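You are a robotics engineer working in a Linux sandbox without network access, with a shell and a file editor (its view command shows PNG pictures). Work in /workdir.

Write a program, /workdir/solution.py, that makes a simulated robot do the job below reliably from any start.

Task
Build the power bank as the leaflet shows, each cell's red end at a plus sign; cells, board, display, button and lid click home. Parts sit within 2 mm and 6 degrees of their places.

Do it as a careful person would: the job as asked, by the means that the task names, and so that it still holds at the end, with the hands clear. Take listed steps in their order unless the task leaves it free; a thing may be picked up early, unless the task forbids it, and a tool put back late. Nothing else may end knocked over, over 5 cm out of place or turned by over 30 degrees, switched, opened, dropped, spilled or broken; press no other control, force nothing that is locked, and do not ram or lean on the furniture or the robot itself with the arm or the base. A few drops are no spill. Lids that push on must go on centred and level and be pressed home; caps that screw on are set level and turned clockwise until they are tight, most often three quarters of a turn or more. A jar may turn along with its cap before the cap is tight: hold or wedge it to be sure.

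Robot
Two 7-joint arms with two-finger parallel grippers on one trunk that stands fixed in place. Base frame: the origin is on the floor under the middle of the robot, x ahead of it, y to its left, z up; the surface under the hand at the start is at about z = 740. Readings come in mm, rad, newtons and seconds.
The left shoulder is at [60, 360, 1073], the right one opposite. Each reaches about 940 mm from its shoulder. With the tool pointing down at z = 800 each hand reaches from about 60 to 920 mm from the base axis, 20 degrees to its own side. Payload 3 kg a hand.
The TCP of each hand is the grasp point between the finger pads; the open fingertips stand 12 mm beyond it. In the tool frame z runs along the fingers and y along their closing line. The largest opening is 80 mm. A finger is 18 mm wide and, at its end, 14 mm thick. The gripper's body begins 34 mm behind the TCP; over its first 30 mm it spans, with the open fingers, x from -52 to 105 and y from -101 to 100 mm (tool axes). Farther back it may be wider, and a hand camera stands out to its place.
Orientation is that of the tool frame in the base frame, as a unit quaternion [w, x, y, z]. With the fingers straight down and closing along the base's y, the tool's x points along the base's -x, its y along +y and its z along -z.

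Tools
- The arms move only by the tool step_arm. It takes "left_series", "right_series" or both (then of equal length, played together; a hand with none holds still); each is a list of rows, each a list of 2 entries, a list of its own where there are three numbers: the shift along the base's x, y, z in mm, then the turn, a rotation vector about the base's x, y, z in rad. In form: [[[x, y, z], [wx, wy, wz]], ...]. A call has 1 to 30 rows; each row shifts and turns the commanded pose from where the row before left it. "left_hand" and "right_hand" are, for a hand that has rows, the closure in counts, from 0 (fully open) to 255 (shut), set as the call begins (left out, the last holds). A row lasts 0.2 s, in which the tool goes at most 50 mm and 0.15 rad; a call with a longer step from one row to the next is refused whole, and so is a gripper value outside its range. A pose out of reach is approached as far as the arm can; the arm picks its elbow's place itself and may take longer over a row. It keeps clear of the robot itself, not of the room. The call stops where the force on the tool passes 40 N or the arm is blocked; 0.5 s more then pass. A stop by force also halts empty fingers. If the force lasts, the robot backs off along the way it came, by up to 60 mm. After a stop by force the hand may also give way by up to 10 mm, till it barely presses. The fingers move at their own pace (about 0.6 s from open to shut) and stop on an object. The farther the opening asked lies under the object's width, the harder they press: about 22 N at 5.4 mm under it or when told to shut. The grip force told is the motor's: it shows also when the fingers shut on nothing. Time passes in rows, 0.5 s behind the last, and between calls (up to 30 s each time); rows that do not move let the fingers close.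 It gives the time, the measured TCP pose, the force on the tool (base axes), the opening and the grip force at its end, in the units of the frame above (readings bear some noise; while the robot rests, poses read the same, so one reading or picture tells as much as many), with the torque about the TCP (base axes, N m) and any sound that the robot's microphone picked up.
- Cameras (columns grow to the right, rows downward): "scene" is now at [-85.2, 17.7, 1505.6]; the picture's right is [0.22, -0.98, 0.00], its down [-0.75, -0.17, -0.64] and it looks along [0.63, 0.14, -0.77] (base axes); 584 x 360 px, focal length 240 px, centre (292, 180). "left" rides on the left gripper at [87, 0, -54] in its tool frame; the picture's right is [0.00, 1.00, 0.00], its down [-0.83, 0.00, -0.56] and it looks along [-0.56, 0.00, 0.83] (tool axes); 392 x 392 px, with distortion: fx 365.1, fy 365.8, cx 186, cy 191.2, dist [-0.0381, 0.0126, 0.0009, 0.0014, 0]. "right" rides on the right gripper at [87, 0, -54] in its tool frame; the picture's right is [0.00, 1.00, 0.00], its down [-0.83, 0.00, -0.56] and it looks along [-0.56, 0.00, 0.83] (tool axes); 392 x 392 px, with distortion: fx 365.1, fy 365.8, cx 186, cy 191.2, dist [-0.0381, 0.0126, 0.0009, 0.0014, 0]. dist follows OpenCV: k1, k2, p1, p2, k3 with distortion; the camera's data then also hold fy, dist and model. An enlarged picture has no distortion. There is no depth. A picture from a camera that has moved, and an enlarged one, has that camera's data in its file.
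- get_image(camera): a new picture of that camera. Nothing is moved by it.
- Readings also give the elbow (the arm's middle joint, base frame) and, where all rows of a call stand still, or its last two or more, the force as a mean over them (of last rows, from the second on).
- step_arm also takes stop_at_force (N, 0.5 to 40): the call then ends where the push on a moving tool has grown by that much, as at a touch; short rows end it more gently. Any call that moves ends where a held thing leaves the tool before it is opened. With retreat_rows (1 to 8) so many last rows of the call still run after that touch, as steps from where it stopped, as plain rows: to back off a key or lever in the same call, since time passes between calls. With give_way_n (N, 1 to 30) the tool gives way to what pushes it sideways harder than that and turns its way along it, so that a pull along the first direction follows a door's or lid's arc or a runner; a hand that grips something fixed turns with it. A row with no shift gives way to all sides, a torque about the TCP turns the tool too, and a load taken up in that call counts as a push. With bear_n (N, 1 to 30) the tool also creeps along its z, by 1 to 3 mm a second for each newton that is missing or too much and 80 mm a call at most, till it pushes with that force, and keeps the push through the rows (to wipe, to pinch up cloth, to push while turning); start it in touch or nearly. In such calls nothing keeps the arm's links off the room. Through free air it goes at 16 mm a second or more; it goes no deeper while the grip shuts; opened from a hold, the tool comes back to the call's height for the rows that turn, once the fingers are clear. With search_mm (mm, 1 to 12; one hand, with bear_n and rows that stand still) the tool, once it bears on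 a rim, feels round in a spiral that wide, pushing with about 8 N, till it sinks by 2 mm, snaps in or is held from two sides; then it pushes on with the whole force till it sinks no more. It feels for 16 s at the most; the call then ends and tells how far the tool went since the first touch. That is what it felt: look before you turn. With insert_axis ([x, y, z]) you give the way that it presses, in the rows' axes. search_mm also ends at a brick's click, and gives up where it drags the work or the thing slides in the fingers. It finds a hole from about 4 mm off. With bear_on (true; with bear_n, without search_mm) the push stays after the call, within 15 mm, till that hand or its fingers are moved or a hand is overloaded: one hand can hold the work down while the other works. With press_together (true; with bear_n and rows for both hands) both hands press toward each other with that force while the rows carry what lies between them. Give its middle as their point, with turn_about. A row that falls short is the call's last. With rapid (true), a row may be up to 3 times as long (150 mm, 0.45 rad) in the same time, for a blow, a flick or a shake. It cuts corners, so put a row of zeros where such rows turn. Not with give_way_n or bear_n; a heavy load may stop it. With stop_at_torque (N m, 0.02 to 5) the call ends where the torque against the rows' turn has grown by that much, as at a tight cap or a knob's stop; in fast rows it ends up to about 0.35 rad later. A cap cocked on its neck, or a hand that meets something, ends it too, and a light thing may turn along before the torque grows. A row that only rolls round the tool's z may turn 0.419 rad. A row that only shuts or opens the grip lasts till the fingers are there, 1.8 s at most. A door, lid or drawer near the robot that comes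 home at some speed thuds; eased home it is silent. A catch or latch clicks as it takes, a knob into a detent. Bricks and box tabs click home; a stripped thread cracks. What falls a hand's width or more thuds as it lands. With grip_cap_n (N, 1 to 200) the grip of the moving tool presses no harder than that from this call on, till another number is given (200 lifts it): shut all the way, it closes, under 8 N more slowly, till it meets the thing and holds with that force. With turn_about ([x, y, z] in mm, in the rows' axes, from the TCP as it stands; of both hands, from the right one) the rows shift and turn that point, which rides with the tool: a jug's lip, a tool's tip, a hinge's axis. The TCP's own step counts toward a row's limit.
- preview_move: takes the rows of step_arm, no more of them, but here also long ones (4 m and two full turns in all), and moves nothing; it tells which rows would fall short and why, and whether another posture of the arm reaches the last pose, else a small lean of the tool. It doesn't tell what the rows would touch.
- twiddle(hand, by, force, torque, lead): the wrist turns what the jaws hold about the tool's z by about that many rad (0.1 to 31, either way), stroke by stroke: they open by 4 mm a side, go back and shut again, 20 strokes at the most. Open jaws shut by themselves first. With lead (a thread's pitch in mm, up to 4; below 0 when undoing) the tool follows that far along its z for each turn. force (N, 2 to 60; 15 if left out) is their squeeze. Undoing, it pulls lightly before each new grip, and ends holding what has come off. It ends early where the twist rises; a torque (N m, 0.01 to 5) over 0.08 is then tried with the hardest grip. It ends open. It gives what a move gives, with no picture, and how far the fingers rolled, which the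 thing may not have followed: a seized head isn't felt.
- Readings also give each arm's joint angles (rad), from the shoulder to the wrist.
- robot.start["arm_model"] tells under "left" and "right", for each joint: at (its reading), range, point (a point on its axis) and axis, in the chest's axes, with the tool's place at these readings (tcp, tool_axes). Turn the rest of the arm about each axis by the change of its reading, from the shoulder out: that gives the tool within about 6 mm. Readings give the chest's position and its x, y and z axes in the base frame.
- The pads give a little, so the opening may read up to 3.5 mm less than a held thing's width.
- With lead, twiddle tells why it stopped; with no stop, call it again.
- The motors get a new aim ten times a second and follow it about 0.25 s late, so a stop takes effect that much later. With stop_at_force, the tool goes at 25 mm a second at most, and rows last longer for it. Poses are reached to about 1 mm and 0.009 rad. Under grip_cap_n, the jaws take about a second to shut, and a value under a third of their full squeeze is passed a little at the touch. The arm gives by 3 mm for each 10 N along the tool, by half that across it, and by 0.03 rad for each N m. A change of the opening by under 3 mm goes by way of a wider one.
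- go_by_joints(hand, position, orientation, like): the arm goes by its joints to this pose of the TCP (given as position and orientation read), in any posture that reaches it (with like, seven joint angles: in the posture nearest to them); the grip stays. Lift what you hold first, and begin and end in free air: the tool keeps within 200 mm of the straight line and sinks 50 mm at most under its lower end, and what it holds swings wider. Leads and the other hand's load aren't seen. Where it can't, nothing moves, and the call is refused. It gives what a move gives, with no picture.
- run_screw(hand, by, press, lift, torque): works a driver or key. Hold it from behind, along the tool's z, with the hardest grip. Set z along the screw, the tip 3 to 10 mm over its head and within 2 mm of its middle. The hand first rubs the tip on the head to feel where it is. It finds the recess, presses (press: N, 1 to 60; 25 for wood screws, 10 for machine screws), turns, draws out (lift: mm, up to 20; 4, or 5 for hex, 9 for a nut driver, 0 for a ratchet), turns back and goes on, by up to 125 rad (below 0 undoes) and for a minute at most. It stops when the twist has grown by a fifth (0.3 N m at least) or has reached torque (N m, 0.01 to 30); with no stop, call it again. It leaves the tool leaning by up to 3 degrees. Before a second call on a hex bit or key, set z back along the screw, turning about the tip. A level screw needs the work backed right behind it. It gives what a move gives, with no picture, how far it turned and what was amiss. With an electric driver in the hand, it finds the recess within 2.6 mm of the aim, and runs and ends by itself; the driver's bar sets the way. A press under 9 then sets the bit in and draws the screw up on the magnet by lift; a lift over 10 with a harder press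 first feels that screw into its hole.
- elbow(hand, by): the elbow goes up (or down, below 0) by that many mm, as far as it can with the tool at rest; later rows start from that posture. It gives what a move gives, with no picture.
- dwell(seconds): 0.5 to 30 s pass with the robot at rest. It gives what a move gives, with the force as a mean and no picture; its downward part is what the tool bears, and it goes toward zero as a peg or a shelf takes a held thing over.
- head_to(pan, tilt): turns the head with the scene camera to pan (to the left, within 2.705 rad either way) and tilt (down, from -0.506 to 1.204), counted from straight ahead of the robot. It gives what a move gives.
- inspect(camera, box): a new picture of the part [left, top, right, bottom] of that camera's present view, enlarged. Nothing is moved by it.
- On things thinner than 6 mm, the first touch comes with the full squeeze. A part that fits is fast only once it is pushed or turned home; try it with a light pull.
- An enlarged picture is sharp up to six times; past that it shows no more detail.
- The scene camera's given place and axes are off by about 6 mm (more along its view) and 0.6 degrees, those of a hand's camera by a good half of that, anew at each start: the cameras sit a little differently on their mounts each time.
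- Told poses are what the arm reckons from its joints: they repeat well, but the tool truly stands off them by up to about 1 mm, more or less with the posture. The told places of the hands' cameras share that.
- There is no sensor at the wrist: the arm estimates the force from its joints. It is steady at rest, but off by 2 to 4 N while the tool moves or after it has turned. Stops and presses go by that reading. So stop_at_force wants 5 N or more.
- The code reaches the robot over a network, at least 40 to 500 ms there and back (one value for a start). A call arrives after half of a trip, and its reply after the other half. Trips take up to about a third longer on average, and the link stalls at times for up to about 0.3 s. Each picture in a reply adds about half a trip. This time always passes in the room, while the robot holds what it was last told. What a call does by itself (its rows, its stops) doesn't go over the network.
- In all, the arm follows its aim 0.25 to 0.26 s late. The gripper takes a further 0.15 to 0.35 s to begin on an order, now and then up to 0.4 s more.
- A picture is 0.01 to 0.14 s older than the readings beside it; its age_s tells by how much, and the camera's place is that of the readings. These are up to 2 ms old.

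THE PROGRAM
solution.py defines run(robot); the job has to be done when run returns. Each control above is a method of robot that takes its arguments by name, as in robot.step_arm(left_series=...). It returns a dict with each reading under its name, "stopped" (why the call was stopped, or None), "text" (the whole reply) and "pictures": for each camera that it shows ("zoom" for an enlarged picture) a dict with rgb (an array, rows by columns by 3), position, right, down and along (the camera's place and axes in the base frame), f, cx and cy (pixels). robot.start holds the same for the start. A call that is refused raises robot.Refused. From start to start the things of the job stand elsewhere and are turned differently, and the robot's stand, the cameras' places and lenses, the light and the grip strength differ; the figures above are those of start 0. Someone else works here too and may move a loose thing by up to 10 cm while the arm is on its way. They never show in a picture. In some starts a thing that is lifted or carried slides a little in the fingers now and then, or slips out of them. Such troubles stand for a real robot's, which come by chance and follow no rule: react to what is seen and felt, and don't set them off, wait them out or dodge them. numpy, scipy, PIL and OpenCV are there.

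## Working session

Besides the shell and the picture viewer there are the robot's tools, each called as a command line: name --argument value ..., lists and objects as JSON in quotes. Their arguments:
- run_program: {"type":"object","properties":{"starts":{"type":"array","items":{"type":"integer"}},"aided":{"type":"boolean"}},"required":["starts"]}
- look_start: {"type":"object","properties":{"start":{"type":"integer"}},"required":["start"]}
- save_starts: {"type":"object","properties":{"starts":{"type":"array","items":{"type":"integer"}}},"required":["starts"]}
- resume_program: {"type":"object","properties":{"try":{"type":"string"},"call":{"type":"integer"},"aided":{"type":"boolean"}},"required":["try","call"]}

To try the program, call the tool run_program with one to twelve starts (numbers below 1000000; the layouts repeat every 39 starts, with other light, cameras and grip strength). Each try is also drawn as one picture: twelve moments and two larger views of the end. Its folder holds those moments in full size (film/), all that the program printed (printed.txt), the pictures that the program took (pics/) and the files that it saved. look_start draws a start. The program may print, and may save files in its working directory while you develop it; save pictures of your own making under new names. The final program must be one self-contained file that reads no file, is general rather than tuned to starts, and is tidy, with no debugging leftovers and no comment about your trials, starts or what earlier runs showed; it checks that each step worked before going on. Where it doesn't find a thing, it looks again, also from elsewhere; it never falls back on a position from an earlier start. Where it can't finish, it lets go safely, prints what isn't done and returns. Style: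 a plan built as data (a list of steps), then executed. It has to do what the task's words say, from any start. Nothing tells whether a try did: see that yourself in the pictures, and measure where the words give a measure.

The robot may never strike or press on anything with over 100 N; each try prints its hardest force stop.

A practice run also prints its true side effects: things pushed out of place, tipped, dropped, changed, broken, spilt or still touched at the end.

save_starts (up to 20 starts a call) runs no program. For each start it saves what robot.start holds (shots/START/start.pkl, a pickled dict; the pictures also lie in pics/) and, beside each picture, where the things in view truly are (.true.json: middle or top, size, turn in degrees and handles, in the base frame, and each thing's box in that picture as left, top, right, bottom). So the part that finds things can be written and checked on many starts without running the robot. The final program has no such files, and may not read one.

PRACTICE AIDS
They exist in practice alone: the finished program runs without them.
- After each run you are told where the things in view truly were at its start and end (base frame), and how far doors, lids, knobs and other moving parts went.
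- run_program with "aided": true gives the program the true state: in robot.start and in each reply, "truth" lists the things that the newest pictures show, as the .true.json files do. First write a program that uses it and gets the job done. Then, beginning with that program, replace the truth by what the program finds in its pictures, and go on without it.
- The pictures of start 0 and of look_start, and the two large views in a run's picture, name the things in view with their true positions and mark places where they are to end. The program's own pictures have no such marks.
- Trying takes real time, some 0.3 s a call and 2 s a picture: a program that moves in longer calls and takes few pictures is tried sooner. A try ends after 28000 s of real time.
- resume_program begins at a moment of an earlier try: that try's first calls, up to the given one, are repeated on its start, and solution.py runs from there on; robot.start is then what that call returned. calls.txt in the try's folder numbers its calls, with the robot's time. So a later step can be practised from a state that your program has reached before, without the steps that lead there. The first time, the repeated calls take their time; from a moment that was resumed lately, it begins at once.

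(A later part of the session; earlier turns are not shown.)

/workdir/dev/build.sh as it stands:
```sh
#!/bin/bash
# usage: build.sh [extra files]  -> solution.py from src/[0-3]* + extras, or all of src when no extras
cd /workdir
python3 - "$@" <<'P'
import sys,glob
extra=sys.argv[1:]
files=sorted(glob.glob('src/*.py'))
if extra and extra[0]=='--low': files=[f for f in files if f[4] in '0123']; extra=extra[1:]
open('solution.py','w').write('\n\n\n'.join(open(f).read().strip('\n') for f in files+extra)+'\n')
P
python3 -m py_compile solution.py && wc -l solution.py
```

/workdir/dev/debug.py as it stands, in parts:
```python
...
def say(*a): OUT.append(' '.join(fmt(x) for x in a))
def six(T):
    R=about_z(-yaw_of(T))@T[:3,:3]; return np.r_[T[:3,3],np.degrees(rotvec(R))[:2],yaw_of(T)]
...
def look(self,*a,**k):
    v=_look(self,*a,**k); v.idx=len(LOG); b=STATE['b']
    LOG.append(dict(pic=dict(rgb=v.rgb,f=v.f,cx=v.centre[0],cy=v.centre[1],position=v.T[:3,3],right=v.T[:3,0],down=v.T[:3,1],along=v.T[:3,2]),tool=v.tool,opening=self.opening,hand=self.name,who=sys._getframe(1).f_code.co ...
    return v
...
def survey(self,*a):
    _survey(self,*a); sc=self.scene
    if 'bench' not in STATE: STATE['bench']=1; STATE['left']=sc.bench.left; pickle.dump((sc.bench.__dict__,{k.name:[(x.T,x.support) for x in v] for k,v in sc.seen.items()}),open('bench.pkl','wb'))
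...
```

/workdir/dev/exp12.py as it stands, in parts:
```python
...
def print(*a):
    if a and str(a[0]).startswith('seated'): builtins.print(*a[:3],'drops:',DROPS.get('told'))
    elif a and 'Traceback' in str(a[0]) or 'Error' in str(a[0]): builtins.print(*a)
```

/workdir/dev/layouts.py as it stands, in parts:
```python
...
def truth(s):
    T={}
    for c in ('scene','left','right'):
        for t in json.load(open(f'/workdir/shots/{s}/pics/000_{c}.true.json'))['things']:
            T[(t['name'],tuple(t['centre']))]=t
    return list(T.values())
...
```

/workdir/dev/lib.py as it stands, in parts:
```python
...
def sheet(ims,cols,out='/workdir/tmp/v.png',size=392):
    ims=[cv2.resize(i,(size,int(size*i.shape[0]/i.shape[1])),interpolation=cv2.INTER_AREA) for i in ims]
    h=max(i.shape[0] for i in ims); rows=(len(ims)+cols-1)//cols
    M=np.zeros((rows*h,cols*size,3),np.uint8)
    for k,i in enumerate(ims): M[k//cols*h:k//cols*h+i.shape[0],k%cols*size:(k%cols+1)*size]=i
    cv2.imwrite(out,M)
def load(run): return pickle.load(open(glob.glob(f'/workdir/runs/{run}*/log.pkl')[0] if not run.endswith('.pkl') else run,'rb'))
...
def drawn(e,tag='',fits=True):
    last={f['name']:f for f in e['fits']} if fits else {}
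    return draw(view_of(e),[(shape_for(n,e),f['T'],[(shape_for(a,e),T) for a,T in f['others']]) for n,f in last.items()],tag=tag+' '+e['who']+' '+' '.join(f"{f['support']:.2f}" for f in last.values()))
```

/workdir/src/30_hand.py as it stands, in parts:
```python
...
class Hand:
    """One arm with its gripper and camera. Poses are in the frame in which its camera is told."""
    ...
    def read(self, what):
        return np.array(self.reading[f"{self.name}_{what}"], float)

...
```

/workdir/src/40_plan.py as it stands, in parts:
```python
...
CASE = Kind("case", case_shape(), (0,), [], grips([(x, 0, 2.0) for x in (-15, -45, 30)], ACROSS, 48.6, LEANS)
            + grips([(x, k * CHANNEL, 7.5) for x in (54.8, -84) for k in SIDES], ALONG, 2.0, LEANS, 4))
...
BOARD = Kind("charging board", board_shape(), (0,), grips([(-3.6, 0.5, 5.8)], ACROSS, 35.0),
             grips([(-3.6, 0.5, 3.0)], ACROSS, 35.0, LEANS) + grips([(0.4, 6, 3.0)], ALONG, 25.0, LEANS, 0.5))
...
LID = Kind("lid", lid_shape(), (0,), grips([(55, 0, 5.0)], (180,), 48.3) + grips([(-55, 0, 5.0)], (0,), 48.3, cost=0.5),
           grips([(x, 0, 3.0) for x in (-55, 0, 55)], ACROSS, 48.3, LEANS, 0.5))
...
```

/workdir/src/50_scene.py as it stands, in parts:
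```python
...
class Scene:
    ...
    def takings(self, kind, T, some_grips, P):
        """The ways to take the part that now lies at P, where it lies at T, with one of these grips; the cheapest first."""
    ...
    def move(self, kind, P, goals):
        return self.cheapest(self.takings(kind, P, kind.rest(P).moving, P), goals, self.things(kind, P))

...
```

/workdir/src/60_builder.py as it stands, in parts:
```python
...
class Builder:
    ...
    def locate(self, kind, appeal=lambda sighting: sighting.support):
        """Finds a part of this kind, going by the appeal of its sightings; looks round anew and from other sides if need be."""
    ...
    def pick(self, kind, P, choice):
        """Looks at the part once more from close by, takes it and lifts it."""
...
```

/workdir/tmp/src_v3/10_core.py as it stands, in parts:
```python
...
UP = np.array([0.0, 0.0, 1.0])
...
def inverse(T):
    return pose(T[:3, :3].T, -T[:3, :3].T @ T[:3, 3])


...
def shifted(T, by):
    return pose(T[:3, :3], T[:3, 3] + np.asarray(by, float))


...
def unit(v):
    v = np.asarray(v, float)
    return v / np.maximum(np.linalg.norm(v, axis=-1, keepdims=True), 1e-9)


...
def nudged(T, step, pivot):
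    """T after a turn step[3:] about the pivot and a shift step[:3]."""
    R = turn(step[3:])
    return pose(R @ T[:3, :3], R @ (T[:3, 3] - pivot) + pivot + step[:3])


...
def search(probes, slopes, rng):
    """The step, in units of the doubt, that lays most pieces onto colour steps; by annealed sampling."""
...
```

View /workdir/runs/049_start37/film.png

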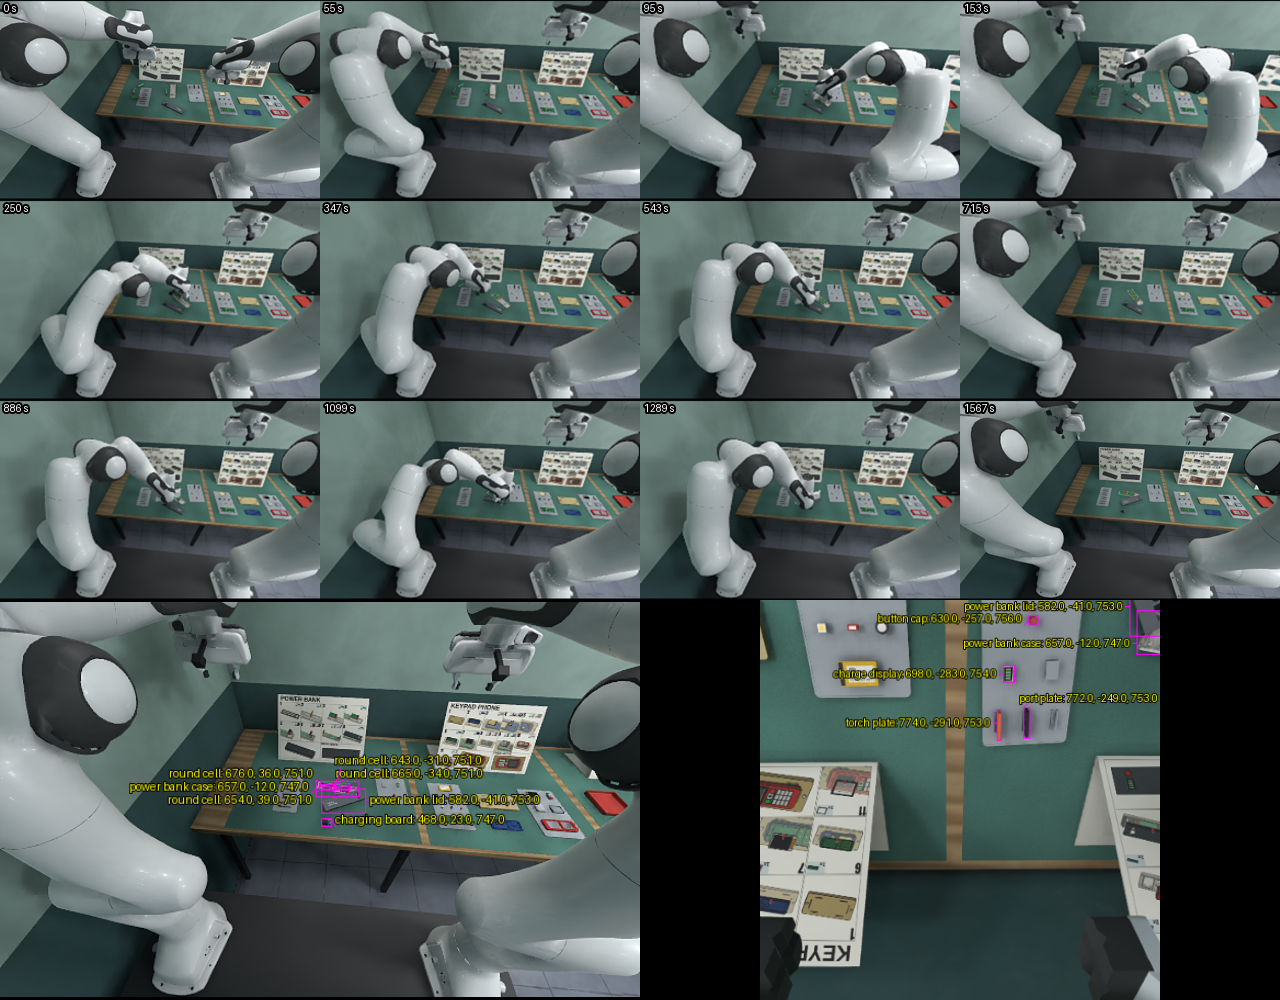

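```bash
cd /workdir; cat dev/show.py; python - <<'P'
import numpy as np
np.set_printoptions(suppress=True,precision=1,linewidth=150)
E=np.load('runs/049_start38/elbow.npy'); print(E[(E[:,1]>950)&(E[:,1]<1000)])
P
python - <<'P'
import sys; sys.path.insert(0,'/workdir/dev')
from lib import *
A=load('/workdir/runs/049_start37/log.pkl'); B=load('/workdir/runs/049_start38/log.pkl')
sheet([drawn(A[60],'37#60',True),drawn(A[60],'37#60 raw',False),drawn(A[59],'37#59',False),drawn(B[101],'38#101',False),drawn(B[102],'38#102',True),drawn(B[103],'38#103',True)],3,size=400)
for i in range(99,len(B)): print(i,B[i]['who'],B[i]['hand'],B[i]['tool'][:3,3].round())
P
```

```text
# show.py RUN cols size idx... (idx ending in r = raw)
import sys; sys.path.insert(0,'/workdir/dev')
from lib import *
ims=[]; L=load(sys.argv[1])
for a in sys.argv[4:]:
    if '_' in a: L=load(a); continue
    ims.append(drawn(L[int(a.rstrip('r'))],a,not a.endswith('r')))
sheet(ims,int(sys.argv[2]),size=int(sys.argv[3]))
[[   1.   952.   656.5  121.7  786.4  322.   302.8 1259.1    0.2]
 [   1.   954.4  655.9  122.4  791.   320.   303.8 1262.     0.2]
 [   1.   956.9  657.2  122.7  790.4  322.1  302.9 1260.     0.2]
 [   1.   959.5  657.2  122.1  776.5  327.   301.  1252.     0.2]
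 [   1.   962.6  657.4  122.3  768.5  330.   300.  1247.1    0.2]
 [   1.   964.9  657.4  122.3  768.5  330.   300.  1247.1    0.2]
 [   1.   967.4  657.1  122.   796.3  320.   303.9 1263.1    0.3]
 [   1.   972.6  639.1  369.6 1219.5  160.2  362.9 1384.     0.1]
 [  -1.   976.5  690.1 -205.4  880.1  284.9 -302.  1303.    -0. ]
 [  -1.   982.4  639.1 -370.6 1219.6  160.  -360.  1384.    -0.1]
 [   1.   986.7  363.4  475.3  880.    55.   369.1 1399.    -0.1]
 [   1.   990.2  342.1  359.3  878.8    7.8  494.  1366.    -1. ]
 [   1.   994.   338.   360.   875.8    7.   493.9 1365.8   -1. ]
 [   1.   996.6  336.1  359.7  875.1    7.   493.9 1365.8   -1. ]
 [   1.   998.2  335.7  359.7  874.8    7.   493.9 1365.8   -1. ]]
99 align left [656. 122. 791.]
100 offset_of left [657. 122. 796.]
101 overlook right [ 690. -205.  880.]
102 confirm right [ 690. -205.  880.]
103 confirm right [ 690. -205.  880.]
104 overlook left [363. 475. 880.]
```

View /workdir/tmp/v.png

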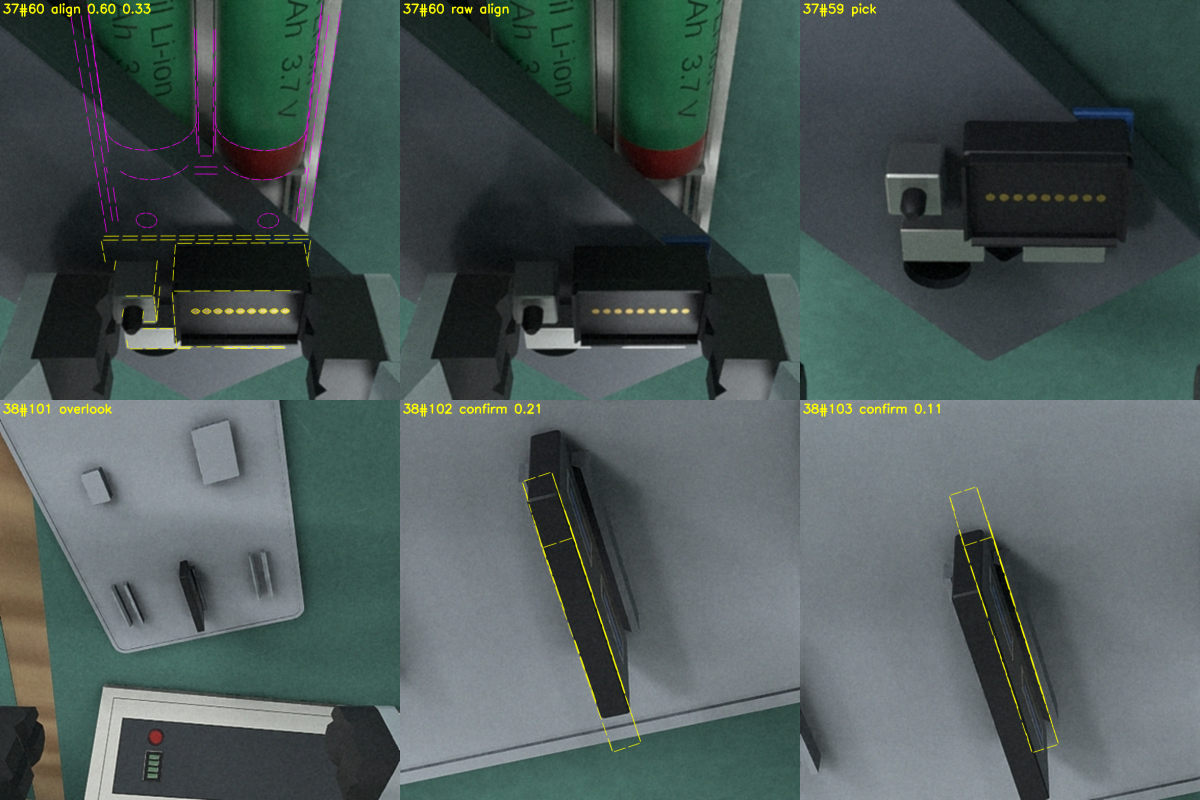

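```bash
cd /workdir; ls -d runs/*_start37 runs/*_start76 runs/*_start115 2>/dev/null; for r in runs/046_start37 runs/048_start37; do echo $r; sed -n '/===== charging board/,/===== display/p' $r/trace.txt | grep -v "fit#.*settle" | cut -c1-150 | head -16; done; cat dev/layouts.py | head -20; python - <<'P'
import sys; sys.path.insert(0,'/workdir/dev')
from layouts import *
import numpy as np
for s in range(39):
    t=truth(s)
    try:
        b=[x for x in t if 'charging' in x['name']][0]; l=[x for x in t if 'lid' in x['name'] and 'power' in x['name']][0]
        if b['middle'][2]>748 or l['middle'][2]>748: print(s,b['middle'],b.get('turn'),l['middle'],l.get('turn'))
    except Exception as e: print(s,'?',str(e)[:40])
P
```

```text
runs/046_start37
runs/048_start37
runs/049_start37
runs/046_start37
runs/048_start37
===== charging board t=471
  confirm charging board (0.50 rest 0 [535.6 4.98 757.4] [-0.27 -0.48 22.32])
    fit#58 pick charging board s=0.68 e=71 [535.0 4.24 751.5 -0.44 0.29 21.95] d [-0.63 -0.68 0.60 0.88]
    fit#58 pick charging board s=0.67 e=69 [535.0 4.23 751.4 -0.43 0.34 21.94] d [-0.65 -0.69 0.58 0.92]
      play t=488 [531.7 3.82 769.7] aim [531.5 3.52 769.3] F [-4.30 -0.20 -1.90] w 48.00  ()
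  picked charging board left cost 1.12 w 33.80 twist -76.12
    fit#59 see_held charging board s=0.64 e=65 [513.3 98.39 771.1 -0.79 1.61 177.7] d [-0.11 0.05 1.04 1.38]
    fit#59 see_held charging board s=0.66 e=66 [513.2 98.46 771.2 -1.24 1.55 178.2] d [-0.26 0.07 1.16 1.70]
  inhand [-0.68 -0.25 0.05 -0.71 1.50 1.01]
    fit#59 see_case case s=0.22 e=-29 [583.0 95.27 740.7 -0.35 0.03 178.1] d [0.04 -0.24 0.07 0.21]
    fit#59 see_case case s=0.21 e=-29 [583.0 95.26 740.7 -0.35 0.03 178.1] d [0.05 -0.24 0.05 0.21]
  !! align the case is not where it was
      play t=511 [531.7 3.00 776.9] aim [531.7 3.72 777.2] F [-1.50 0.50 1.10] w 33.80  ()
      play t=514 [531.6 3.20 770.2] aim [531.7 3.72 769.2] F [0.30 -1.40 1.20] w 33.80  ()
  lowered [-0.38 -0.44 1.00 -0.10 0.25 -0.07]
===== charging board t=518
import json, numpy as np, cv2
def truth(s):
    T={}
    for c in ('scene','left','right'):
        for t in json.load(open(f'/workdir/shots/{s}/pics/000_{c}.true.json'))['things']:
            T[(t['name'],tuple(t['centre']))]=t
    return list(T.values())
if __name__=='__main__':
    col={'power bank case':(255,255,255),'round cell':(0,220,0),'charging board':(255,80,0),'power bank lid':(90,90,90),'contact bridge':(0,220,255),'port plate':(0,0,0),'torch plate':(0,120,255),'button cap':(0,0,255),'charge display':(200,255,200)}
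    W,H=300,190;M=np.full((H*7,W*6,3),(70,90,50),np.uint8)
    for s in range(39):
        ox,oy=(s%6)*W,(s//6)*H
        T=sorted(truth(s),key=lambda t:(t['name'] in col,t['centre'][2]))
        for t in T:
            a=np.radians(t['yaw']);R=np.array([[np.cos(a),-np.sin(a)],[np.sin(a),np.cos(a)]])
            c=np.array([[1,1],[1,-1],[-1,-1],[-1,1]])*np.array(t['size'][:2])/2@R.T+t['centre'][:2]
            px=np.c_[(520-c[:,1])*.3,(950-c[:,0])*.3]
            sub=M[oy:oy+H,ox:ox+W]
            cv2.fillPoly(sub,[np.int32(px*16)],col.get(t['name'],(150,150,150)),cv2.LINE_AA,4)
            if t['name']=='power bank case':
0 ? 'middle'
1 ? 'middle'
2 ? 'middle'
3 ? 'middle'
4 ? 'middle'
5 ? 'middle'
6 ? 'middle'
7 ? 'middle'
8 ? 'middle'
9 ? 'middle'
10 ? 'middle'
11 ? 'middle'
12 ? 'middle'
13 ? 'middle'
14 ? 'middle'
15 ? 'middle'
16 ? 'middle'
17 ? 'middle'
18 ? 'middle'
19 ? 'middle'
20 ? 'middle'
21 ? 'middle'
22 ? 'middle'
23 ? 'middle'
24 ? 'middle'
25 ? 'middle'
26 ? 'middle'
27 ? 'middle'
28 ? 'middle'
29 ? 'middle'
30 ? 'middle'
31 ? 'middle'
32 ? 'middle'
33 ? 'middle'
34 ? 'middle'
35 ? 'middle'
36 ? 'middle'
37 ? 'middle'
38 ? 'middle'
```

```bash
cd /workdir; python - <<'P'
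import sys,glob,re; sys.path.insert(0,'/workdir/dev')
from layouts import *
import numpy as np
from collections import defaultdict
res=defaultdict(list)
for d in sorted(glob.glob('runs/*_start*')):
    n,s=re.match(r'runs/(\d+)_start(\d+)',d).groups()
    try: p=open(d+'/printed.txt').read()
    except: continue
    m=re.search(r'seated (\d+)',p)
    if m and int(n)>=21: res[int(s)%39].append(f'{int(n)}:{m.group(1)}')
def rect(t):
    a=np.radians(t['yaw']);R=np.array([[np.cos(a),-np.sin(a)],[np.sin(a),np.cos(a)]])
    return (np.array([[1,1],[1,-1],[-1,-1],[-1,1]])*np.array(t['size'][:2])/2@R.T+t['centre'][:2]).astype(np.float32)
for s in range(39):
    t=[x for x in truth(s) if x['name'] in ('power bank case','round cell','charging board','power bank lid')]
    high=[(x['name'][-7:],x['centre'][2]) for x in t if x['centre'][2]>(751.5 if 'cell' in x['name'] else 748)]
    ov=[(a['name'][-5:],b['name'][-5:],round(cv2.intersectConvexConvex(rect(a),rect(b))[0])) for i,a in enumerate(t) for b in t[:i] if cv2.intersectConvexConvex(rect(a),rect(b))[0]>0]
    print(s,len(t),high,ov,res[s][-4:])
P
```

```text
0 7 [('nd cell', 752.0), ('g board', 760.0)] [(' cell', ' cell', 0), ('k lid', 'board', 967)] ['38:8', '39:11']
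1 7 [('nd cell', 753.0), ('nd cell', 752.0)] [] ['38:11']
2 7 [] [] ['38:11']
3 7 [] [] ['38:11']
4 7 [('nd cell', 753.0), ('nd cell', 753.0)] [] ['46:11', '47:7']
5 7 [('nd cell', 753.0)] [] ['21:0', '26:11']
6 7 [('nd cell', 753.0), ('g board', 751.0)] [] ['38:11']
7 7 [('nd cell', 753.0), ('nd cell', 753.0)] [] ['38:6', '39:11']
8 7 [('nd cell', 753.0), ('nd cell', 752.0)] [] ['21:0', '38:11']
9 7 [('nd cell', 753.0), ('nd cell', 753.0), ('nd cell', 753.0)] [] ['38:11']
10 7 [('nd cell', 753.0), ('nd cell', 753.0)] [] ['21:0', '26:11']
11 7 [('nd cell', 752.0)] [] ['38:11']
12 7 [('nd cell', 753.0), ('nd cell', 753.0), ('nd cell', 753.0)] [] ['21:0', '26:11']
13 7 [('nd cell', 753.0), ('nd cell', 753.0), ('nd cell', 753.0)] [] ['38:11']
14 7 [('nd cell', 753.0), ('nd cell', 753.0), ('nd cell', 753.0)] [] ['21:0', '26:11']
15 7 [('nd cell', 753.0), ('nd cell', 753.0)] [] ['38:11']
16 7 [('nd cell', 752.0), ('nd cell', 752.0)] [] ['21:0', '26:11']
17 7 [('nd cell', 753.0)] [] ['38:11']
18 7 [('nd cell', 753.0)] [] ['34:0', '35:0', '36:6', '46:0']
19 7 [('nd cell', 752.0), ('nd cell', 753.0)] [] ['40:11', '48:11']
20 7 [('nd cell', 752.0), ('nd cell', 753.0), ('nd cell', 753.0), ('g board', 749.0)] [] ['40:11']
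21 7 [('nd cell', 752.0), ('g board', 749.0)] [] ['40:11']
22 7 [] [] ['40:11']
23 7 [('g board', 751.0)] [] ['21:0', '40:11']
24 7 [] [] ['40:11', '48:10']
25 7 [] [] ['40:11']
26 7 [('nd cell', 753.0)] [] ['46:6', '47:11']
27 7 [('nd cell', 752.0), ('nd cell', 752.0)] [] ['40:11']
28 7 [('nd cell', 752.0), ('nd cell', 752.0)] [] ['46:11', '48:5']
29 7 [('nd cell', 752.0)] [] ['21:0', '26:11']
30 7 [('nd cell', 753.0), ('nd cell', 752.0)] [] ['40:11', '48:7']
31 7 [('nd cell', 753.0), ('g board', 760.0)] [('k lid', 'board', 845)] ['40:11']
32 7 [('nd cell', 753.0)] [] ['21:0', '26:11']
33 7 [('nd cell', 752.0), ('nd cell', 753.0), ('g board', 758.0)] [('k lid', 'board', 347)] ['41:0', '42:0', '44:0', '45:0']
34 7 [('nd cell', 752.0), ('nd cell', 752.0)] [] ['21:0', '37:11']
35 7 [('nd cell', 753.0)] [] ['21:0', '26:11']
36 7 [('nd cell', 753.0)] [] ['40:11']
37 7 [('g board', 758.0)] [('k lid', 'board', 940)] ['46:2', '48:7', '49:5']
38 7 [] [] ['46:11', '48:7', '49:9']
```

```bash
cd /workdir; sed -n '/===== charging board/,/===== display/p' runs/048_start37/trace.txt | grep -v "fit#.*settle\|fit#.*see_held\|fit#.*pick" | cut -c1-190 | sed -n '9,60p'; echo; sed -n '/759.8/,$p' runs/049_start37/trace.txt | grep -v "fit#.*settle\|fit#.*see_held" | cut -c1-190 | head -24
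```

```text
      play t=511 [531.7 3.00 776.9] aim [531.7 3.72 777.2] F [-1.50 0.50 1.10] w 33.80  ()
      play t=514 [531.6 3.20 770.2] aim [531.7 3.72 769.2] F [0.30 -1.40 1.20] w 33.80  ()
  lowered [-0.38 -0.44 1.00 -0.10 0.25 -0.07]
===== charging board t=518
  confirm case (0.71 rest 0 [582.8 95.93 748.8] [-1.20 -0.46 177.9])
  case at [582.8 96.09 741.6 -1.20 -0.46 177.9]
  confirm charging board (0.50 rest 0 [536.3 4.01 756.8] [-0.30 -0.46 21.72])
      play t=542 [532.5 3.10 768.5] aim [531.8 3.37 769.1] F [-0.70 -0.50 1.20] w 47.80  ()
  picked charging board left cost 4.15 w 34.00 twist -76.38
  inhand [-0.55 -0.30 0.92 -0.47 1.08 0.69]
    fit#65 see_case case s=0.22 e=-27 [582.9 95.13 740.0 -1.20 -0.41 177.9] d [0.16 -0.96 -1.59 0.08]
    fit#65 see_case case s=0.22 e=-28 [582.9 95.14 740.0 -1.20 -0.41 177.9] d [0.15 -0.95 -1.56 0.08]
  !! align the case is not where it was
      play t=564 [531.6 2.70 776.5] aim [532.0 3.66 776.1] F [-0.20 0.90 2.90] w 34.00  ()
      play t=567 [531.9 2.40 769.2] aim [532.0 3.66 768.1] F [0.60 -2.60 0.10] w 34.00  ()
  lowered [-0.57 -1.12 1.07 0.03 0.15 -0.11]
===== charging board t=572
  confirm case (0.82 rest 0 [582.2 94.93 748.8] [-0.36 -0.65 178.1])
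  case at [582.1 94.98 741.6 -0.36 -0.65 178.1]
  confirm charging board (0.51 rest 0 [535.3 3.65 757.7] [0.03 -0.31 20.80])
      play t=597 [532.8 1.58 769.0] aim [532.0 2.57 769.4] F [-0.90 -1.40 -2.20] w 48.00  ()
  picked charging board left cost 1.13 w 33.80 twist -77.61
  inhand [-0.58 -0.25 0.39 -0.87 0.77 0.54]
    fit#71 see_case case s=0.24 e=-39 [583.1 94.63 739.9 -0.38 -0.63 177.8] d [0.95 -0.35 -1.68 0.34]
    fit#71 see_case case s=0.23 e=-39 [583.1 94.63 739.9 -0.38 -0.63 177.8] d [0.97 -0.35 -1.69 0.34]
  !! align the case is not where it was
      play t=620 [532.3 2.02 776.5] aim [532.3 2.72 776.9] F [2.30 -2.20 -1.10] w 33.80  ()
      play t=623 [532.1 1.72 769.2] aim [532.3 2.72 768.9] F [-2.00 0.00 2.10] w 33.80  ()
  lowered [-0.49 -0.92 0.23 -0.23 -0.04 0.21]
===== charging board t=627
  confirm case (0.73 rest 0 [583.7 96.09 748.4] [-0.97 -0.38 177.9])
  case at [583.7 96.22 741.2 -0.97 -0.38 177.9]
  confirm charging board (0.49 rest 0 [535.8 3.42 758.4] [-0.16 -0.06 20.58])
      play t=650 [532.5 1.47 769.0] aim [531.8 2.04 769.3] F [0.20 0.80 0.00] w 47.80  ()
  picked charging board left cost 1.13 w 33.80 twist -77.59
  inhand [-0.35 -0.33 0.48 -1.17 1.16 1.03]
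    fit#77 see_case case s=0.28 e=-31 [583.6 95.09 740.0 -0.95 -0.35 177.9] d [-0.08 -1.13 -1.20 0.03]
    fit#77 see_case case s=0.28 e=-31 [583.6 95.08 740.0 -0.96 -0.35 177.9] d [-0.08 -1.13 -1.20 0.03]
  !! align the case is not where it was
      play t=673 [531.8 1.29 776.5] aim [531.8 2.10 776.8] F [1.30 -0.20 -0.20] w 33.80  ()
      play t=676 [532.1 0.99 769.4] aim [531.8 2.10 768.8] F [-0.90 0.80 0.40] w 33.80  ()
  lowered [-0.04 -1.20 0.61 -0.25 -0.15 0.20]
===== charging board t=681
  survey case:0.82@584/97 lid:0.88@515/-55,0.59@495/-90 port plate:0.83@772/-251,0.56@532/16 charging board:0.51@536/2,0.36@558/0 torch plate:0.81@783/-294,0.59@763/-294 display:0.84@717/-28
  confirm case (0.67 rest 0 [583.5 95.60 748.5] [-1.24 -0.42 178.0])
  case at [583.4 95.76 741.3 -1.24 -0.42 178.0]
  confirm charging board (0.51 rest 0 [535.8 2.47 757.4] [-0.31 -0.51 19.89])
      play t=760 [531.9 1.40 769.3] aim [531.9 1.62 769.2] F [0.20 0.80 1.20] w 47.80  ()
  picked charging board left cost 4.15 w 33.80 twist -78.10
  inhand [0.08 -0.30 0.29 -0.68 1.46 0.59]
    fit#95 see_case case s=0.22 e=-32 [583.7 95.11 740.2 -1.23 -0.39 177.9] d [0.33 -0.65 -1.17 0.07]
    fit#95 see_case case s=0.22 e=-31 [583.7 95.12 740.2 -1.23 -0.39 177.9] d [0.31 -0.64 -1.12 0.06]

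  confirm charging board (0.62 rest 0 [528.0 -0.22 759.8] [-5.85 2.92 20.84])
    fit#164 pick charging board s=0.74 e=112 [528.9 0.02 753.8 -5.11 3.17 21.76] d [1.01 0.91 0.48 1.18]
    fit#164 pick charging board s=0.74 e=112 [528.9 0.03 753.8 -5.07 3.16 21.80] d [1.03 0.92 0.47 1.23]
      play t=1270 [525.3 1.40 772.5] aim [525.7 0.98 771.6] F [-0.30 -1.50 1.10] w 48.00  ()
  picked charging board left cost 0.38 w 34.00 twist 104.86
  inhand [-0.77 -0.16 -1.00 -0.76 10.46 1.50]
    fit#165 see_case case s=0.23 e=3 [639.6 -23.89 741.4 0.55 -0.06 -103.7] d [1.67 -2.23 1.05 0.85]
    fit#165 see_case case s=0.23 e=-6 [639.2 -27.99 739.1 0.56 -0.01 -103.5] d [1.24 -6.35 -1.25 1.02]
  !! align the case is not where it was
      play t=1291 [522.4 -0.37 779.8] aim [523.4 0.03 780.0] F [-0.10 0.70 -0.60] w 34.00  ()
      play t=1293 [522.6 -0.37 779.6] aim [522.6 -0.37 779.6] F [1.20 0.40 1.00] w 34.00 stopped in row 5 (left hand): the force on the tool changed  (stopped in row 5 (left hand): the force
  lowered [-1.32 -0.74 7.56 0.26 0.19 -0.05]
      play t=1301 [464.4 22.63 766.1] aim [463.8 22.54 765.9] F [1.40 0.20 2.30] w 34.00  ()
      play t=1303 [464.4 22.63 762.3] aim [464.4 22.63 762.3] F [-0.90 3.60 -0.20] w 34.00 stopped in row 7 (left hand): the force on the tool changed  (stopped in row 7 (left hand): the for
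  lowered [0.54 0.07 4.46 -0.07 0.02 0.00]
===== charging board t=1308
  confirm case (0.70 rest 0 [657.3 -10.90 747.8] [0.39 0.60 -98.40])
  case at [657.3 -10.83 740.6 0.39 0.60 -98.40]
  confirm charging board (0.65 rest 0 [469.8 22.54 746.8] [0.16 -0.29 -2.10])
    fit#170 pick charging board s=0.76 e=110 [469.6 21.90 740.4 0.60 -0.28 -1.70] d [-0.25 -0.71 0.11 0.59]
    fit#170 pick charging board s=0.76 e=110 [469.6 21.90 740.4 0.51 -0.28 -1.76] d [-0.23 -0.70 0.10 0.49]
      play t=1328 [465.4 22.33 758.2] aim [465.9 22.32 758.2] F [-0.70 1.10 0.50] w 48.00  ()
  picked charging board left cost 30.12 w 34.00 twist 82.85
  inhand [0.75 -0.07 0.05 -0.17 -0.08 0.60]
```

```bash
cd /workdir; sed -n '/===== charging board/,/===== display/p' runs/048_start37/trace.txt | grep -v "fit#.*settle\|fit#.*see_held\|fit#.*pick" | cut -c1-170 | sed -n '61,125p' | grep -v "confirm case\|case at\|play t.*()$\|survey"; python - <<'P'
import sys; sys.path.insert(0,'/workdir/dev')
from lib import *
A=load('/workdir/runs/049_start37/log.pkl'); B=load('/workdir/runs/048_start37/log.pkl')
ia=[i for i,x in enumerate(A) if x['who'] in('align','pick') and x['seated']==5]; ib=[i for i,x in enumerate(B) if x['who'] in('align','pick') and x['seated']==5]
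print(ia,ib)
sheet([drawn(A[i],f'49#{i}',False) for i in (162,163,164,165,170,171)]+[drawn(B[i],f'48#{i}',False) for i in ib[-6:]],4,size=300)
P
```

```text
  !! align the case is not where it was
  lowered [-0.15 -1.00 0.63 -0.30 -0.13 0.37]
===== charging board t=790
  confirm charging board (0.49 rest 0 [535.2 2.31 757.0] [-0.10 -0.32 19.67])
  picked charging board left cost 4.13 w 33.80 twist -78.10
  inhand [0.09 -0.32 -0.20 -1.04 1.71 0.92]
    fit#101 see_case case s=0.19 e=-32 [583.8 94.84 740.2 0.10 -0.37 177.9] d [0.39 0.11 -0.87 0.16]
    fit#101 see_case case s=0.19 e=-32 [583.8 94.89 740.2 0.12 -0.37 177.9] d [0.42 0.17 -0.84 0.13]
  !! align the case is not where it was
  lowered [0.24 -0.83 0.68 -0.46 0.02 0.28]
===== charging board t=849
  confirm charging board (0.49 rest 0 [535.9 1.80 757.8] [-0.02 -0.22 18.73])
  picked charging board left cost 4.12 w 33.80 twist -79.84
  inhand [-0.69 -0.31 -0.46 -1.13 0.55 0.87]
    fit#120 see_case case s=0.29 e=-18 [583.8 95.14 740.3 0.20 -0.25 178.0] d [-1.25 -0.37 -0.80 0.32]
    fit#120 see_case case s=0.29 e=-18 [583.8 95.14 740.4 0.20 -0.26 178.0] d [-1.27 -0.36 -0.79 0.32]
  !! align the case is not where it was
  lowered [0.38 -0.48 0.68 -0.12 0.10 0.10]
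===== charging board t=967
  confirm charging board (0.51 rest 0 [536.8 1.81 757.9] [-0.01 -0.24 17.40])
  picked charging board left cost 4.14 w 34.00 twist -81.19
  inhand [-0.96 -0.25 -0.75 -0.86 0.74 1.12]
    fit#126 see_case case s=0.23 e=-37 [583.8 94.94 740.0 -0.42 -0.48 177.9] d [0.45 -0.14 -1.56 0.23]
    fit#126 see_case case s=0.23 e=-37 [583.8 94.93 740.0 -0.42 -0.49 177.9] d [0.46 -0.15 -1.57 0.24]
  !! align the case is not where it was
  lowered [-0.29 -0.52 1.01 0.11 -0.11 0.19]
===== charging board t=1025
  confirm charging board (0.55 rest 0 [537.6 1.09 758.2] [-0.25 -0.06 16.56])
  picked charging board left cost 1.15 w 33.80 twist -82.04
  inhand [-0.70 -0.23 -0.01 -0.72 1.92 0.86]
    fit#144 see_case case s=0.24 e=-21 [583.7 95.23 740.2 -0.90 -0.31 177.9] d [-0.62 -1.05 -1.07 0.06]
    fit#144 see_case case s=0.23 e=-21 [583.7 95.19 740.2 -0.91 -0.32 177.9] d [-0.61 -1.09 -1.09 0.04]
  !! align the case is not where it was
  lowered [-0.20 -0.13 0.70 -0.34 0.08 0.39]
===== charging board t=1138
  confirm charging board (0.49 rest 0 [537.9 1.21 757.5] [-0.13 -0.48 15.95])
  picked charging board left cost 1.16 w 34.00 twist -82.32
  inhand [-0.63 -0.31 -0.13 -1.03 1.81 0.79]
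[59, 60, 65, 66, 86, 87, 88, 89, 90, 94, 99, 100, 117, 118, 123, 124, 125, 126, 127, 132, 133, 138, 139, 140, 141, 142, 143, 144, 159, 164, 165, 170, 171, 172, 173, 174, 177, 178, 179, 180, 181, 184, 185, 186, 187, 188] [58, 59, 64, 65, 70, 71, 76, 77, 94, 95, 100, 101, 119, 120, 125, 126, 143, 144, 149, 150, 155, 156, 157]
```

View /workdir/tmp/v.png

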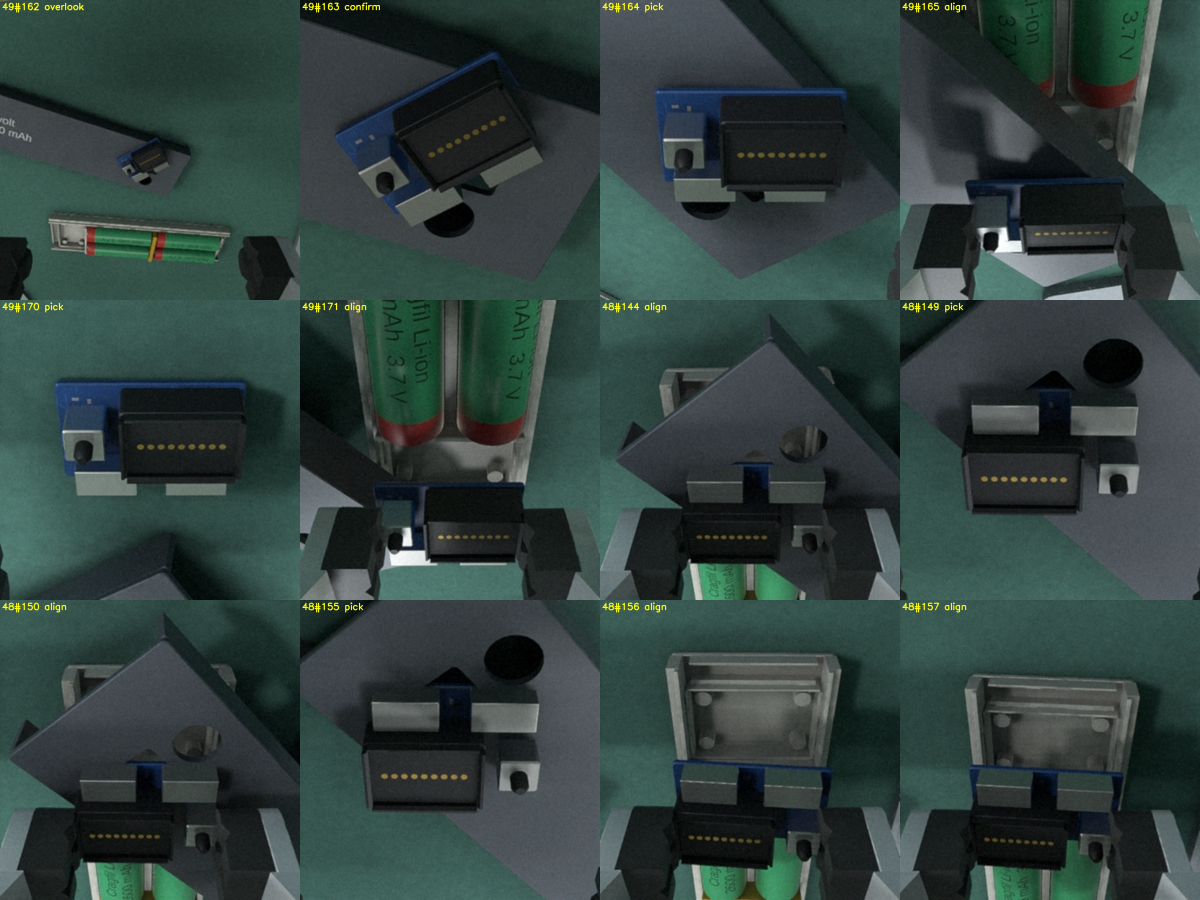

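```bash
cd /workdir; cat dev/exp10.py; ls dev/exp1*; grep -n "" runs/049_start37/calls.txt | awk -F'[ \t]+' '{print}' | grep -E " 46[0-9]\.| 47[0-9]\." | cut -c1-150 | head -20; sed -n '/def board_shape/,/^def /p;/def lid_shape/,/^def /p' src/20_shapes.py; for r in 041 042 043 044 045; do ls -d runs/${r}_*; done
```

```text
def build(b):
    b.survey(); sc=b.scene; sc.case=flat(670,67,740,-170)
    L=b.locate(LID); P=b.locate(BOARD); say('board in lid frame',six(inverse(L)@P))
    right,left=b.hands
    rise=Hand.rise; Hand.rise=lambda *a,**k:None
    c=[c for c in sc.takings(LID,L,grips([(70,0,3.0)],(180,),48.3),L) if c.hand is left][0]
    b.pick(LID,L,c); b.held=None; b.hand=right
    for c in sc.takings(BOARD,P,BOARD.setting,P)[:6]: say(c.cost,c.hand.name,heading_and_lean(P@c.grip.G)[0])
    c=[c for c in sc.takings(BOARD,P,BOARD.setting,P) if c.hand is right][0]
    b.pick(BOARD,P,c); Hand.rise=rise; h=b.hand
    h.look()
    away=unit((P[:3,3]-L[:3,3])*[1,1,0])
    for k in range(8):
        h.slide(h.aim[:3,3]+3*away,stride=1.5,stop_at_force=30); say('left',h.reading['left_position'],h.reading['left_contact_force'])
        if k%2: h.look(apply(h.T,[(0,0,10)]),50)
    h.rise(10,stop_at_force=25); h.look()
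Builder.build=build
dev/exp1.py
dev/exp10.py
dev/exp11.py
dev/exp12.py
206:206 460.1 s step_arm
207:207 461.4 s step_arm
208:208 463.5 s step_arm
209:209 463.9 s inspect
210:210 467.0 s step_arm
211:211 468.7 s go_by_joints
212:212 469.1 s inspect
213:213 469.9 s inspect
214:214 473.4 s step_arm
215:215 473.8 s inspect
216:216 475.4 s step_arm
217:217 478.5 s step_arm
def board_shape():
    s = Shape(3.5)
    s.block((-12.97, 12.97), (-19.03, 19.03), (0.1, 1.0), "tb")
    xs, ys = (-11.99, 4.78), (-5.57, 17.89)
    s.block(xs, ys, (1.0, 9.3), "bu")
    s.patch(2, 11.1, xs, ys)
    for x in (xs[0], xs[1] - 0.8):
        s.block((x, x + 0.8), ys, (9.3, 11.1))
    for y in (ys[0], ys[1] - 0.8):
        s.block(xs, (y, y + 0.8), (9.3, 11.1))
    for k in range(-4, 5):
        s.ring(2, 9.3, (SOCKET[0], SOCKET[1] + 2 * k), 0.69, 4)
    s.block((SWITCH[0] - 3.89, SWITCH[0] + 3.89), (SWITCH[1] - 3.89, SWITCH[1] + 3.89), (1.0, 8.85), "tu")
    s.rod(2, (8.85, 13), SWITCH, 1.81, (8.85, 10.8))
    for k in SIDES:
        s.block((5.93, 12.97), (k * 3.12, k * 15.88), (1.0, 6.68), "tu")
    s.paint("blue", (-12.97, 12.97), (-19.03, 19.03), (0.1, 1.0), 2.6, "z")
    s.paint("black", xs, ys, (1.0, 11.1), 4.2)
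    for k in SIDES:
        s.paint("light", (5.93, 12.97), (k * 3.12, k * 15.88), (1.0, 6.68), 4, "z")
    return s


def display_shape():
def lid_shape():
    s = Shape(6.0)
    s.block((-91.95, 91.95), (-24.12, 24.12), (11.5, 13.5), "t")
    for k in SIDES:
        s.block((-91.95, 91.95), (k * 22.2, k * 24.12), (0, 13.5))
        s.line((-91.95, k * 24.12, 0), (91.95, k * 24.12, 0))
        for x in (-91.95, 91.95):
            s.line((x, k * 24.12, 0), (x, k * 24.12, 13.5))
    s.ring(2, 13.5, (66.37, SWITCH[1]), 5.71, 16)
    s.patch(2, 13.5, (59.93, 72.81), (-3.96, 15.94))
    s.paint("dark", (-91.95, 91.95), (-24.12, 24.12), (0, 13.5), 12)
    return s


def finger_shape(opening):
runs/041_start33
runs/042_start33
runs/043_start33
runs/044_start33
runs/045_start33
```

```bash
cd /workdir; cat > dev/exp13.py <<'P'
MODE='pry'
def build(b):
    b.survey(); sc=b.scene; sc.case=b.locate(CASE)
    L=b.locate(LID); P=b.locate(BOARD); say('board in lid frame',six(inverse(L)@P))
    rise=Hand.rise; Hand.rise=lambda *a,**k:None
    c=sc.takings(BOARD,P,BOARD.setting,P)[0]
    b.pick(BOARD,P,c); Hand.rise=rise; h=b.hand; T0=h.aim
    def check(tag):
        h.move(shifted(T0,16*UP),stride=4); v=h.look()
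        t=[(x['name'][-5:],x['centre'],x['yaw']) for x in STATE['last'] if x['name'] in('power bank lid','charging board')]
        print(tag,t,h.opening); say('CHECK',tag,t)
        return any(n=='k lid' and c[2]<749 for n,c,y in t)
    if check('first'): return
    far=unit((L[:3,3]-P[:3,3])*[1,1,0]); far=L[:3,0]*np.sign(L[:3,0]@far); axis=np.cross(UP,far)
    T1=shifted(T0,6*UP); h.move(T1,stride=3)
    for deg in (6,10,14,18,24):
        ok=h.move(nudged(T1,np.r_[0,0,0,np.radians(deg)*axis],P[:3,3]),stride=3,rest=6,stop_at_force=25); say('torque',h.read('wrist_torque'))
        h.look()
        if check(f'pry {deg}'): return
        h.move(T1,stride=3)
Builder.build=build
P
dev/build.sh dev/debug.py dev/exp13.py
```

```text
1983 solution.py
```

resume_program --try "049_start37" --call 210 --aided true

```text
start 37: the program ran to its end; ended at 703 s after 116 calls; force stops 0; side effects: none; picture: runs/050_start37/film.png
truly, at the start (base frame, mm): power bank case middle [704.0, -48.0, 747.0], turned 179.0 degrees; contact bridge middle [769.0, -207.0, 752.0], turned -87.0 degrees; port plate middle [771.0, -249.0, 753.0], turned -87.0 degrees; torch plate middle [774.0, -291.0, 753.0], turned -87.0 degrees; round cell middle [675.0, 12.0, 749.0], turned -171.0 degrees; round cell middle [586.0, 274.0, 751.0], turned -91.0 degrees; round cell middle [665.0, 305.0, 749.0], turned 177.0 degrees; round cell middle [744.0, 261.0, 749.0], turned 133.0 degrees; charging board middle [534.0, 4.0, 758.0], turned 22.0 degrees; charge display middle [698.0, -283.0, 754.0], turned -87.0 degrees; button cap middle [630.0, -257.0, 756.0], turned -87.0 degrees; power bank lid middle [515.0, -52.0, 747.0], turned 63.0 degrees; torch lamp middle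 [588.0, -452.0, 754.0], turned -90.0 degrees; round loudspeaker middle [638.0, -452.0, 754.0], turned -90.0 degrees; earpiece middle [588.0, -490.0, 753.0], turned -90.0 degrees; vibration motor middle [638.0, -490.0, 754.0], turned -90.0 degrees
truly, at the end (base frame, mm): power bank case middle [594.0, -118.0, 747.0], turned -136.0 degrees; round cell middle [586.0, -140.0, 751.0], turned -136.0 degrees; round cell middle [621.0, -76.0, 751.0], turned -136.0 degrees; round cell middle [638.0, -91.0, 751.0], turned -136.0 degrees; round cell middle [571.0, -125.0, 751.0], turned -136.0 degrees; charging board middle [531.0, 15.0, 759.0], turned 41.0 degrees; power bank lid middle [528.0, -44.0, 747.0], turned 79.0 degrees; cell board middle [613.0, 200.0, 746.0], turned -90.0 degrees; fittings board middle [702.0, -253.0, 745.0], turned -87.0 degrees; power bank leaflet middle [927.0, 83.0, 873.0], turned -90.0 degrees
first [('board', [535.0, 4.0, 774.0], 22.0), ('k lid', [515.0, -53.0, 763.0], 63.0)] 34.0
pry 6 [('board', [534.0, 4.0, 774.0], 22.0), ('k lid', [514.0, -52.0, 766.0], 63.0)] 34.0
pry 10 [('board', [535.0, 4.0, 774.0], 22.0), ('k lid', [514.0, -53.0, 770.0], 64.0)] 34.0
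pry 14 [('board', [535.0, 4.0, 773.0], 22.0), ('k lid', [514.0, -52.0, 774.0], 63.0)] 34.0
pry 18 [('board', [535.0, 4.0, 772.0], 22.0), ('k lid', [512.0, -52.0, 772.0], 62.0)] 34.0
pry 24 [('board', [531.0, 15.0, 759.0], 41.0), ('k lid', [528.0, -44.0, 747.0], 79.0)] 0.0
seated 0 t=702 wall-elbow 181 back 2
```

```bash
cd /workdir; for r in 042 043 044 045; do echo == $r; grep "play.*F \[\|^left\|board in" runs/${r}_start33/trace.txt | cut -c1-130 | tail -7; done; grep "play\|torque\|board in" runs/050_start37/trace.txt | tail -14 | cut -c1-130
```

```text
== 042
      play t=114 [471.9 -89.20 771.4] aim [470.2 -96.27 770.0] F [6.80 18.10 -2.10] w 33.90  ()
left (524.30 63.40 756.20) (-5.90 -17.30 1.20)
      play t=116 [471.6 -91.32 771.9] aim [469.8 -99.11 770.0] F [4.10 19.60 -2.00] w 34.20  ()
left (524.30 62.20 756.50) (-4.40 -20.10 -0.30)
      play t=118 [470.2 -94.92 771.3] aim [469.1 -102.0 770.0] F [1.20 18.90 -1.30] w 33.90  ()
left (525.60 63.60 756.70) (-2.90 -17.80 0.90)
      play t=120 [469.9 -103.5 779.5] aim [469.9 -103.5 779.5] F [-0.10 -0.20 0.90] w 0.00 stopped in row 4 (right hand): the held
== 043
== 044
      play t=114 [481.6 -99.83 775.2] aim [481.6 -99.83 775.2] F [0.20 1.80 0.90] w 0.00 stopped in row 13 (right hand): the force
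      play t=116 [481.1 -99.44 775.2] aim [481.1 -99.44 775.2] F [0.40 0.10 0.30] w 0.00 stopped in row 4 (right hand): the force 
      play t=117 [481.1 -100.1 775.0] aim [481.1 -100.1 775.0] F [-2.10 1.50 5.00] w 0.00 stopped in row 4 (right hand): the force
== 045
      play t=125 [486.8 -101.2 774.7] aim [486.8 -101.2 774.7] F [2.20 -4.40 5.00] w 13.40 stopped in row 7 (right hand): the forc
  survey case:0.48@822/30,0.48@836/-35 lid:0.91@520/-52,0.57@499/-90 cell:0.74@620/-78,0.68@572/-126,0.64@587/-141,0.52@643/-93,0.
board in lid frame [59.34 8.26 11.03 0.09 -0.91 -40.68]
      play t=652 [529.7 3.08 769.3] aim [529.9 2.94 769.4] F [-0.10 0.70 -1.20] w 48.00  ()
      play t=663 [528.7 0.88 775.6] aim [528.7 0.71 774.9] F [1.20 -1.40 0.40] w 34.00  ()
torque [0.10 0.10 0.13]
      play t=672 [528.2 -0.67 774.9] aim [528.0 -0.76 774.5] F [-0.70 0.10 2.30] w 34.00  ()
torque [-0.18 0.02 0.14]
      play t=681 [528.1 -2.20 773.8] aim [527.2 -2.19 774.0] F [1.60 -0.40 0.10] w 34.00  ()
torque [0.02 0.02 0.09]
      play t=691 [527.9 -3.49 777.4] aim [526.5 -3.59 773.3] F [0.90 -0.90 11.30] w 34.20  ()
torque [-0.64 -0.19 0.03]
      play t=700 [527.2 -4.68 778.4] aim [525.4 -5.60 772.1] F [-0.20 1.00 5.70] w 34.00  ()
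torque [-0.21 0.01 -0.25]
      play t=702 [525.0 -7.51 773.5] aim [525.0 -7.51 773.5] F [-1.10 -0.70 -2.60] w 0.00 stopped in row 2 (right hand): the held grep: runs/043_start33/trace.txt: No such file or directory
```

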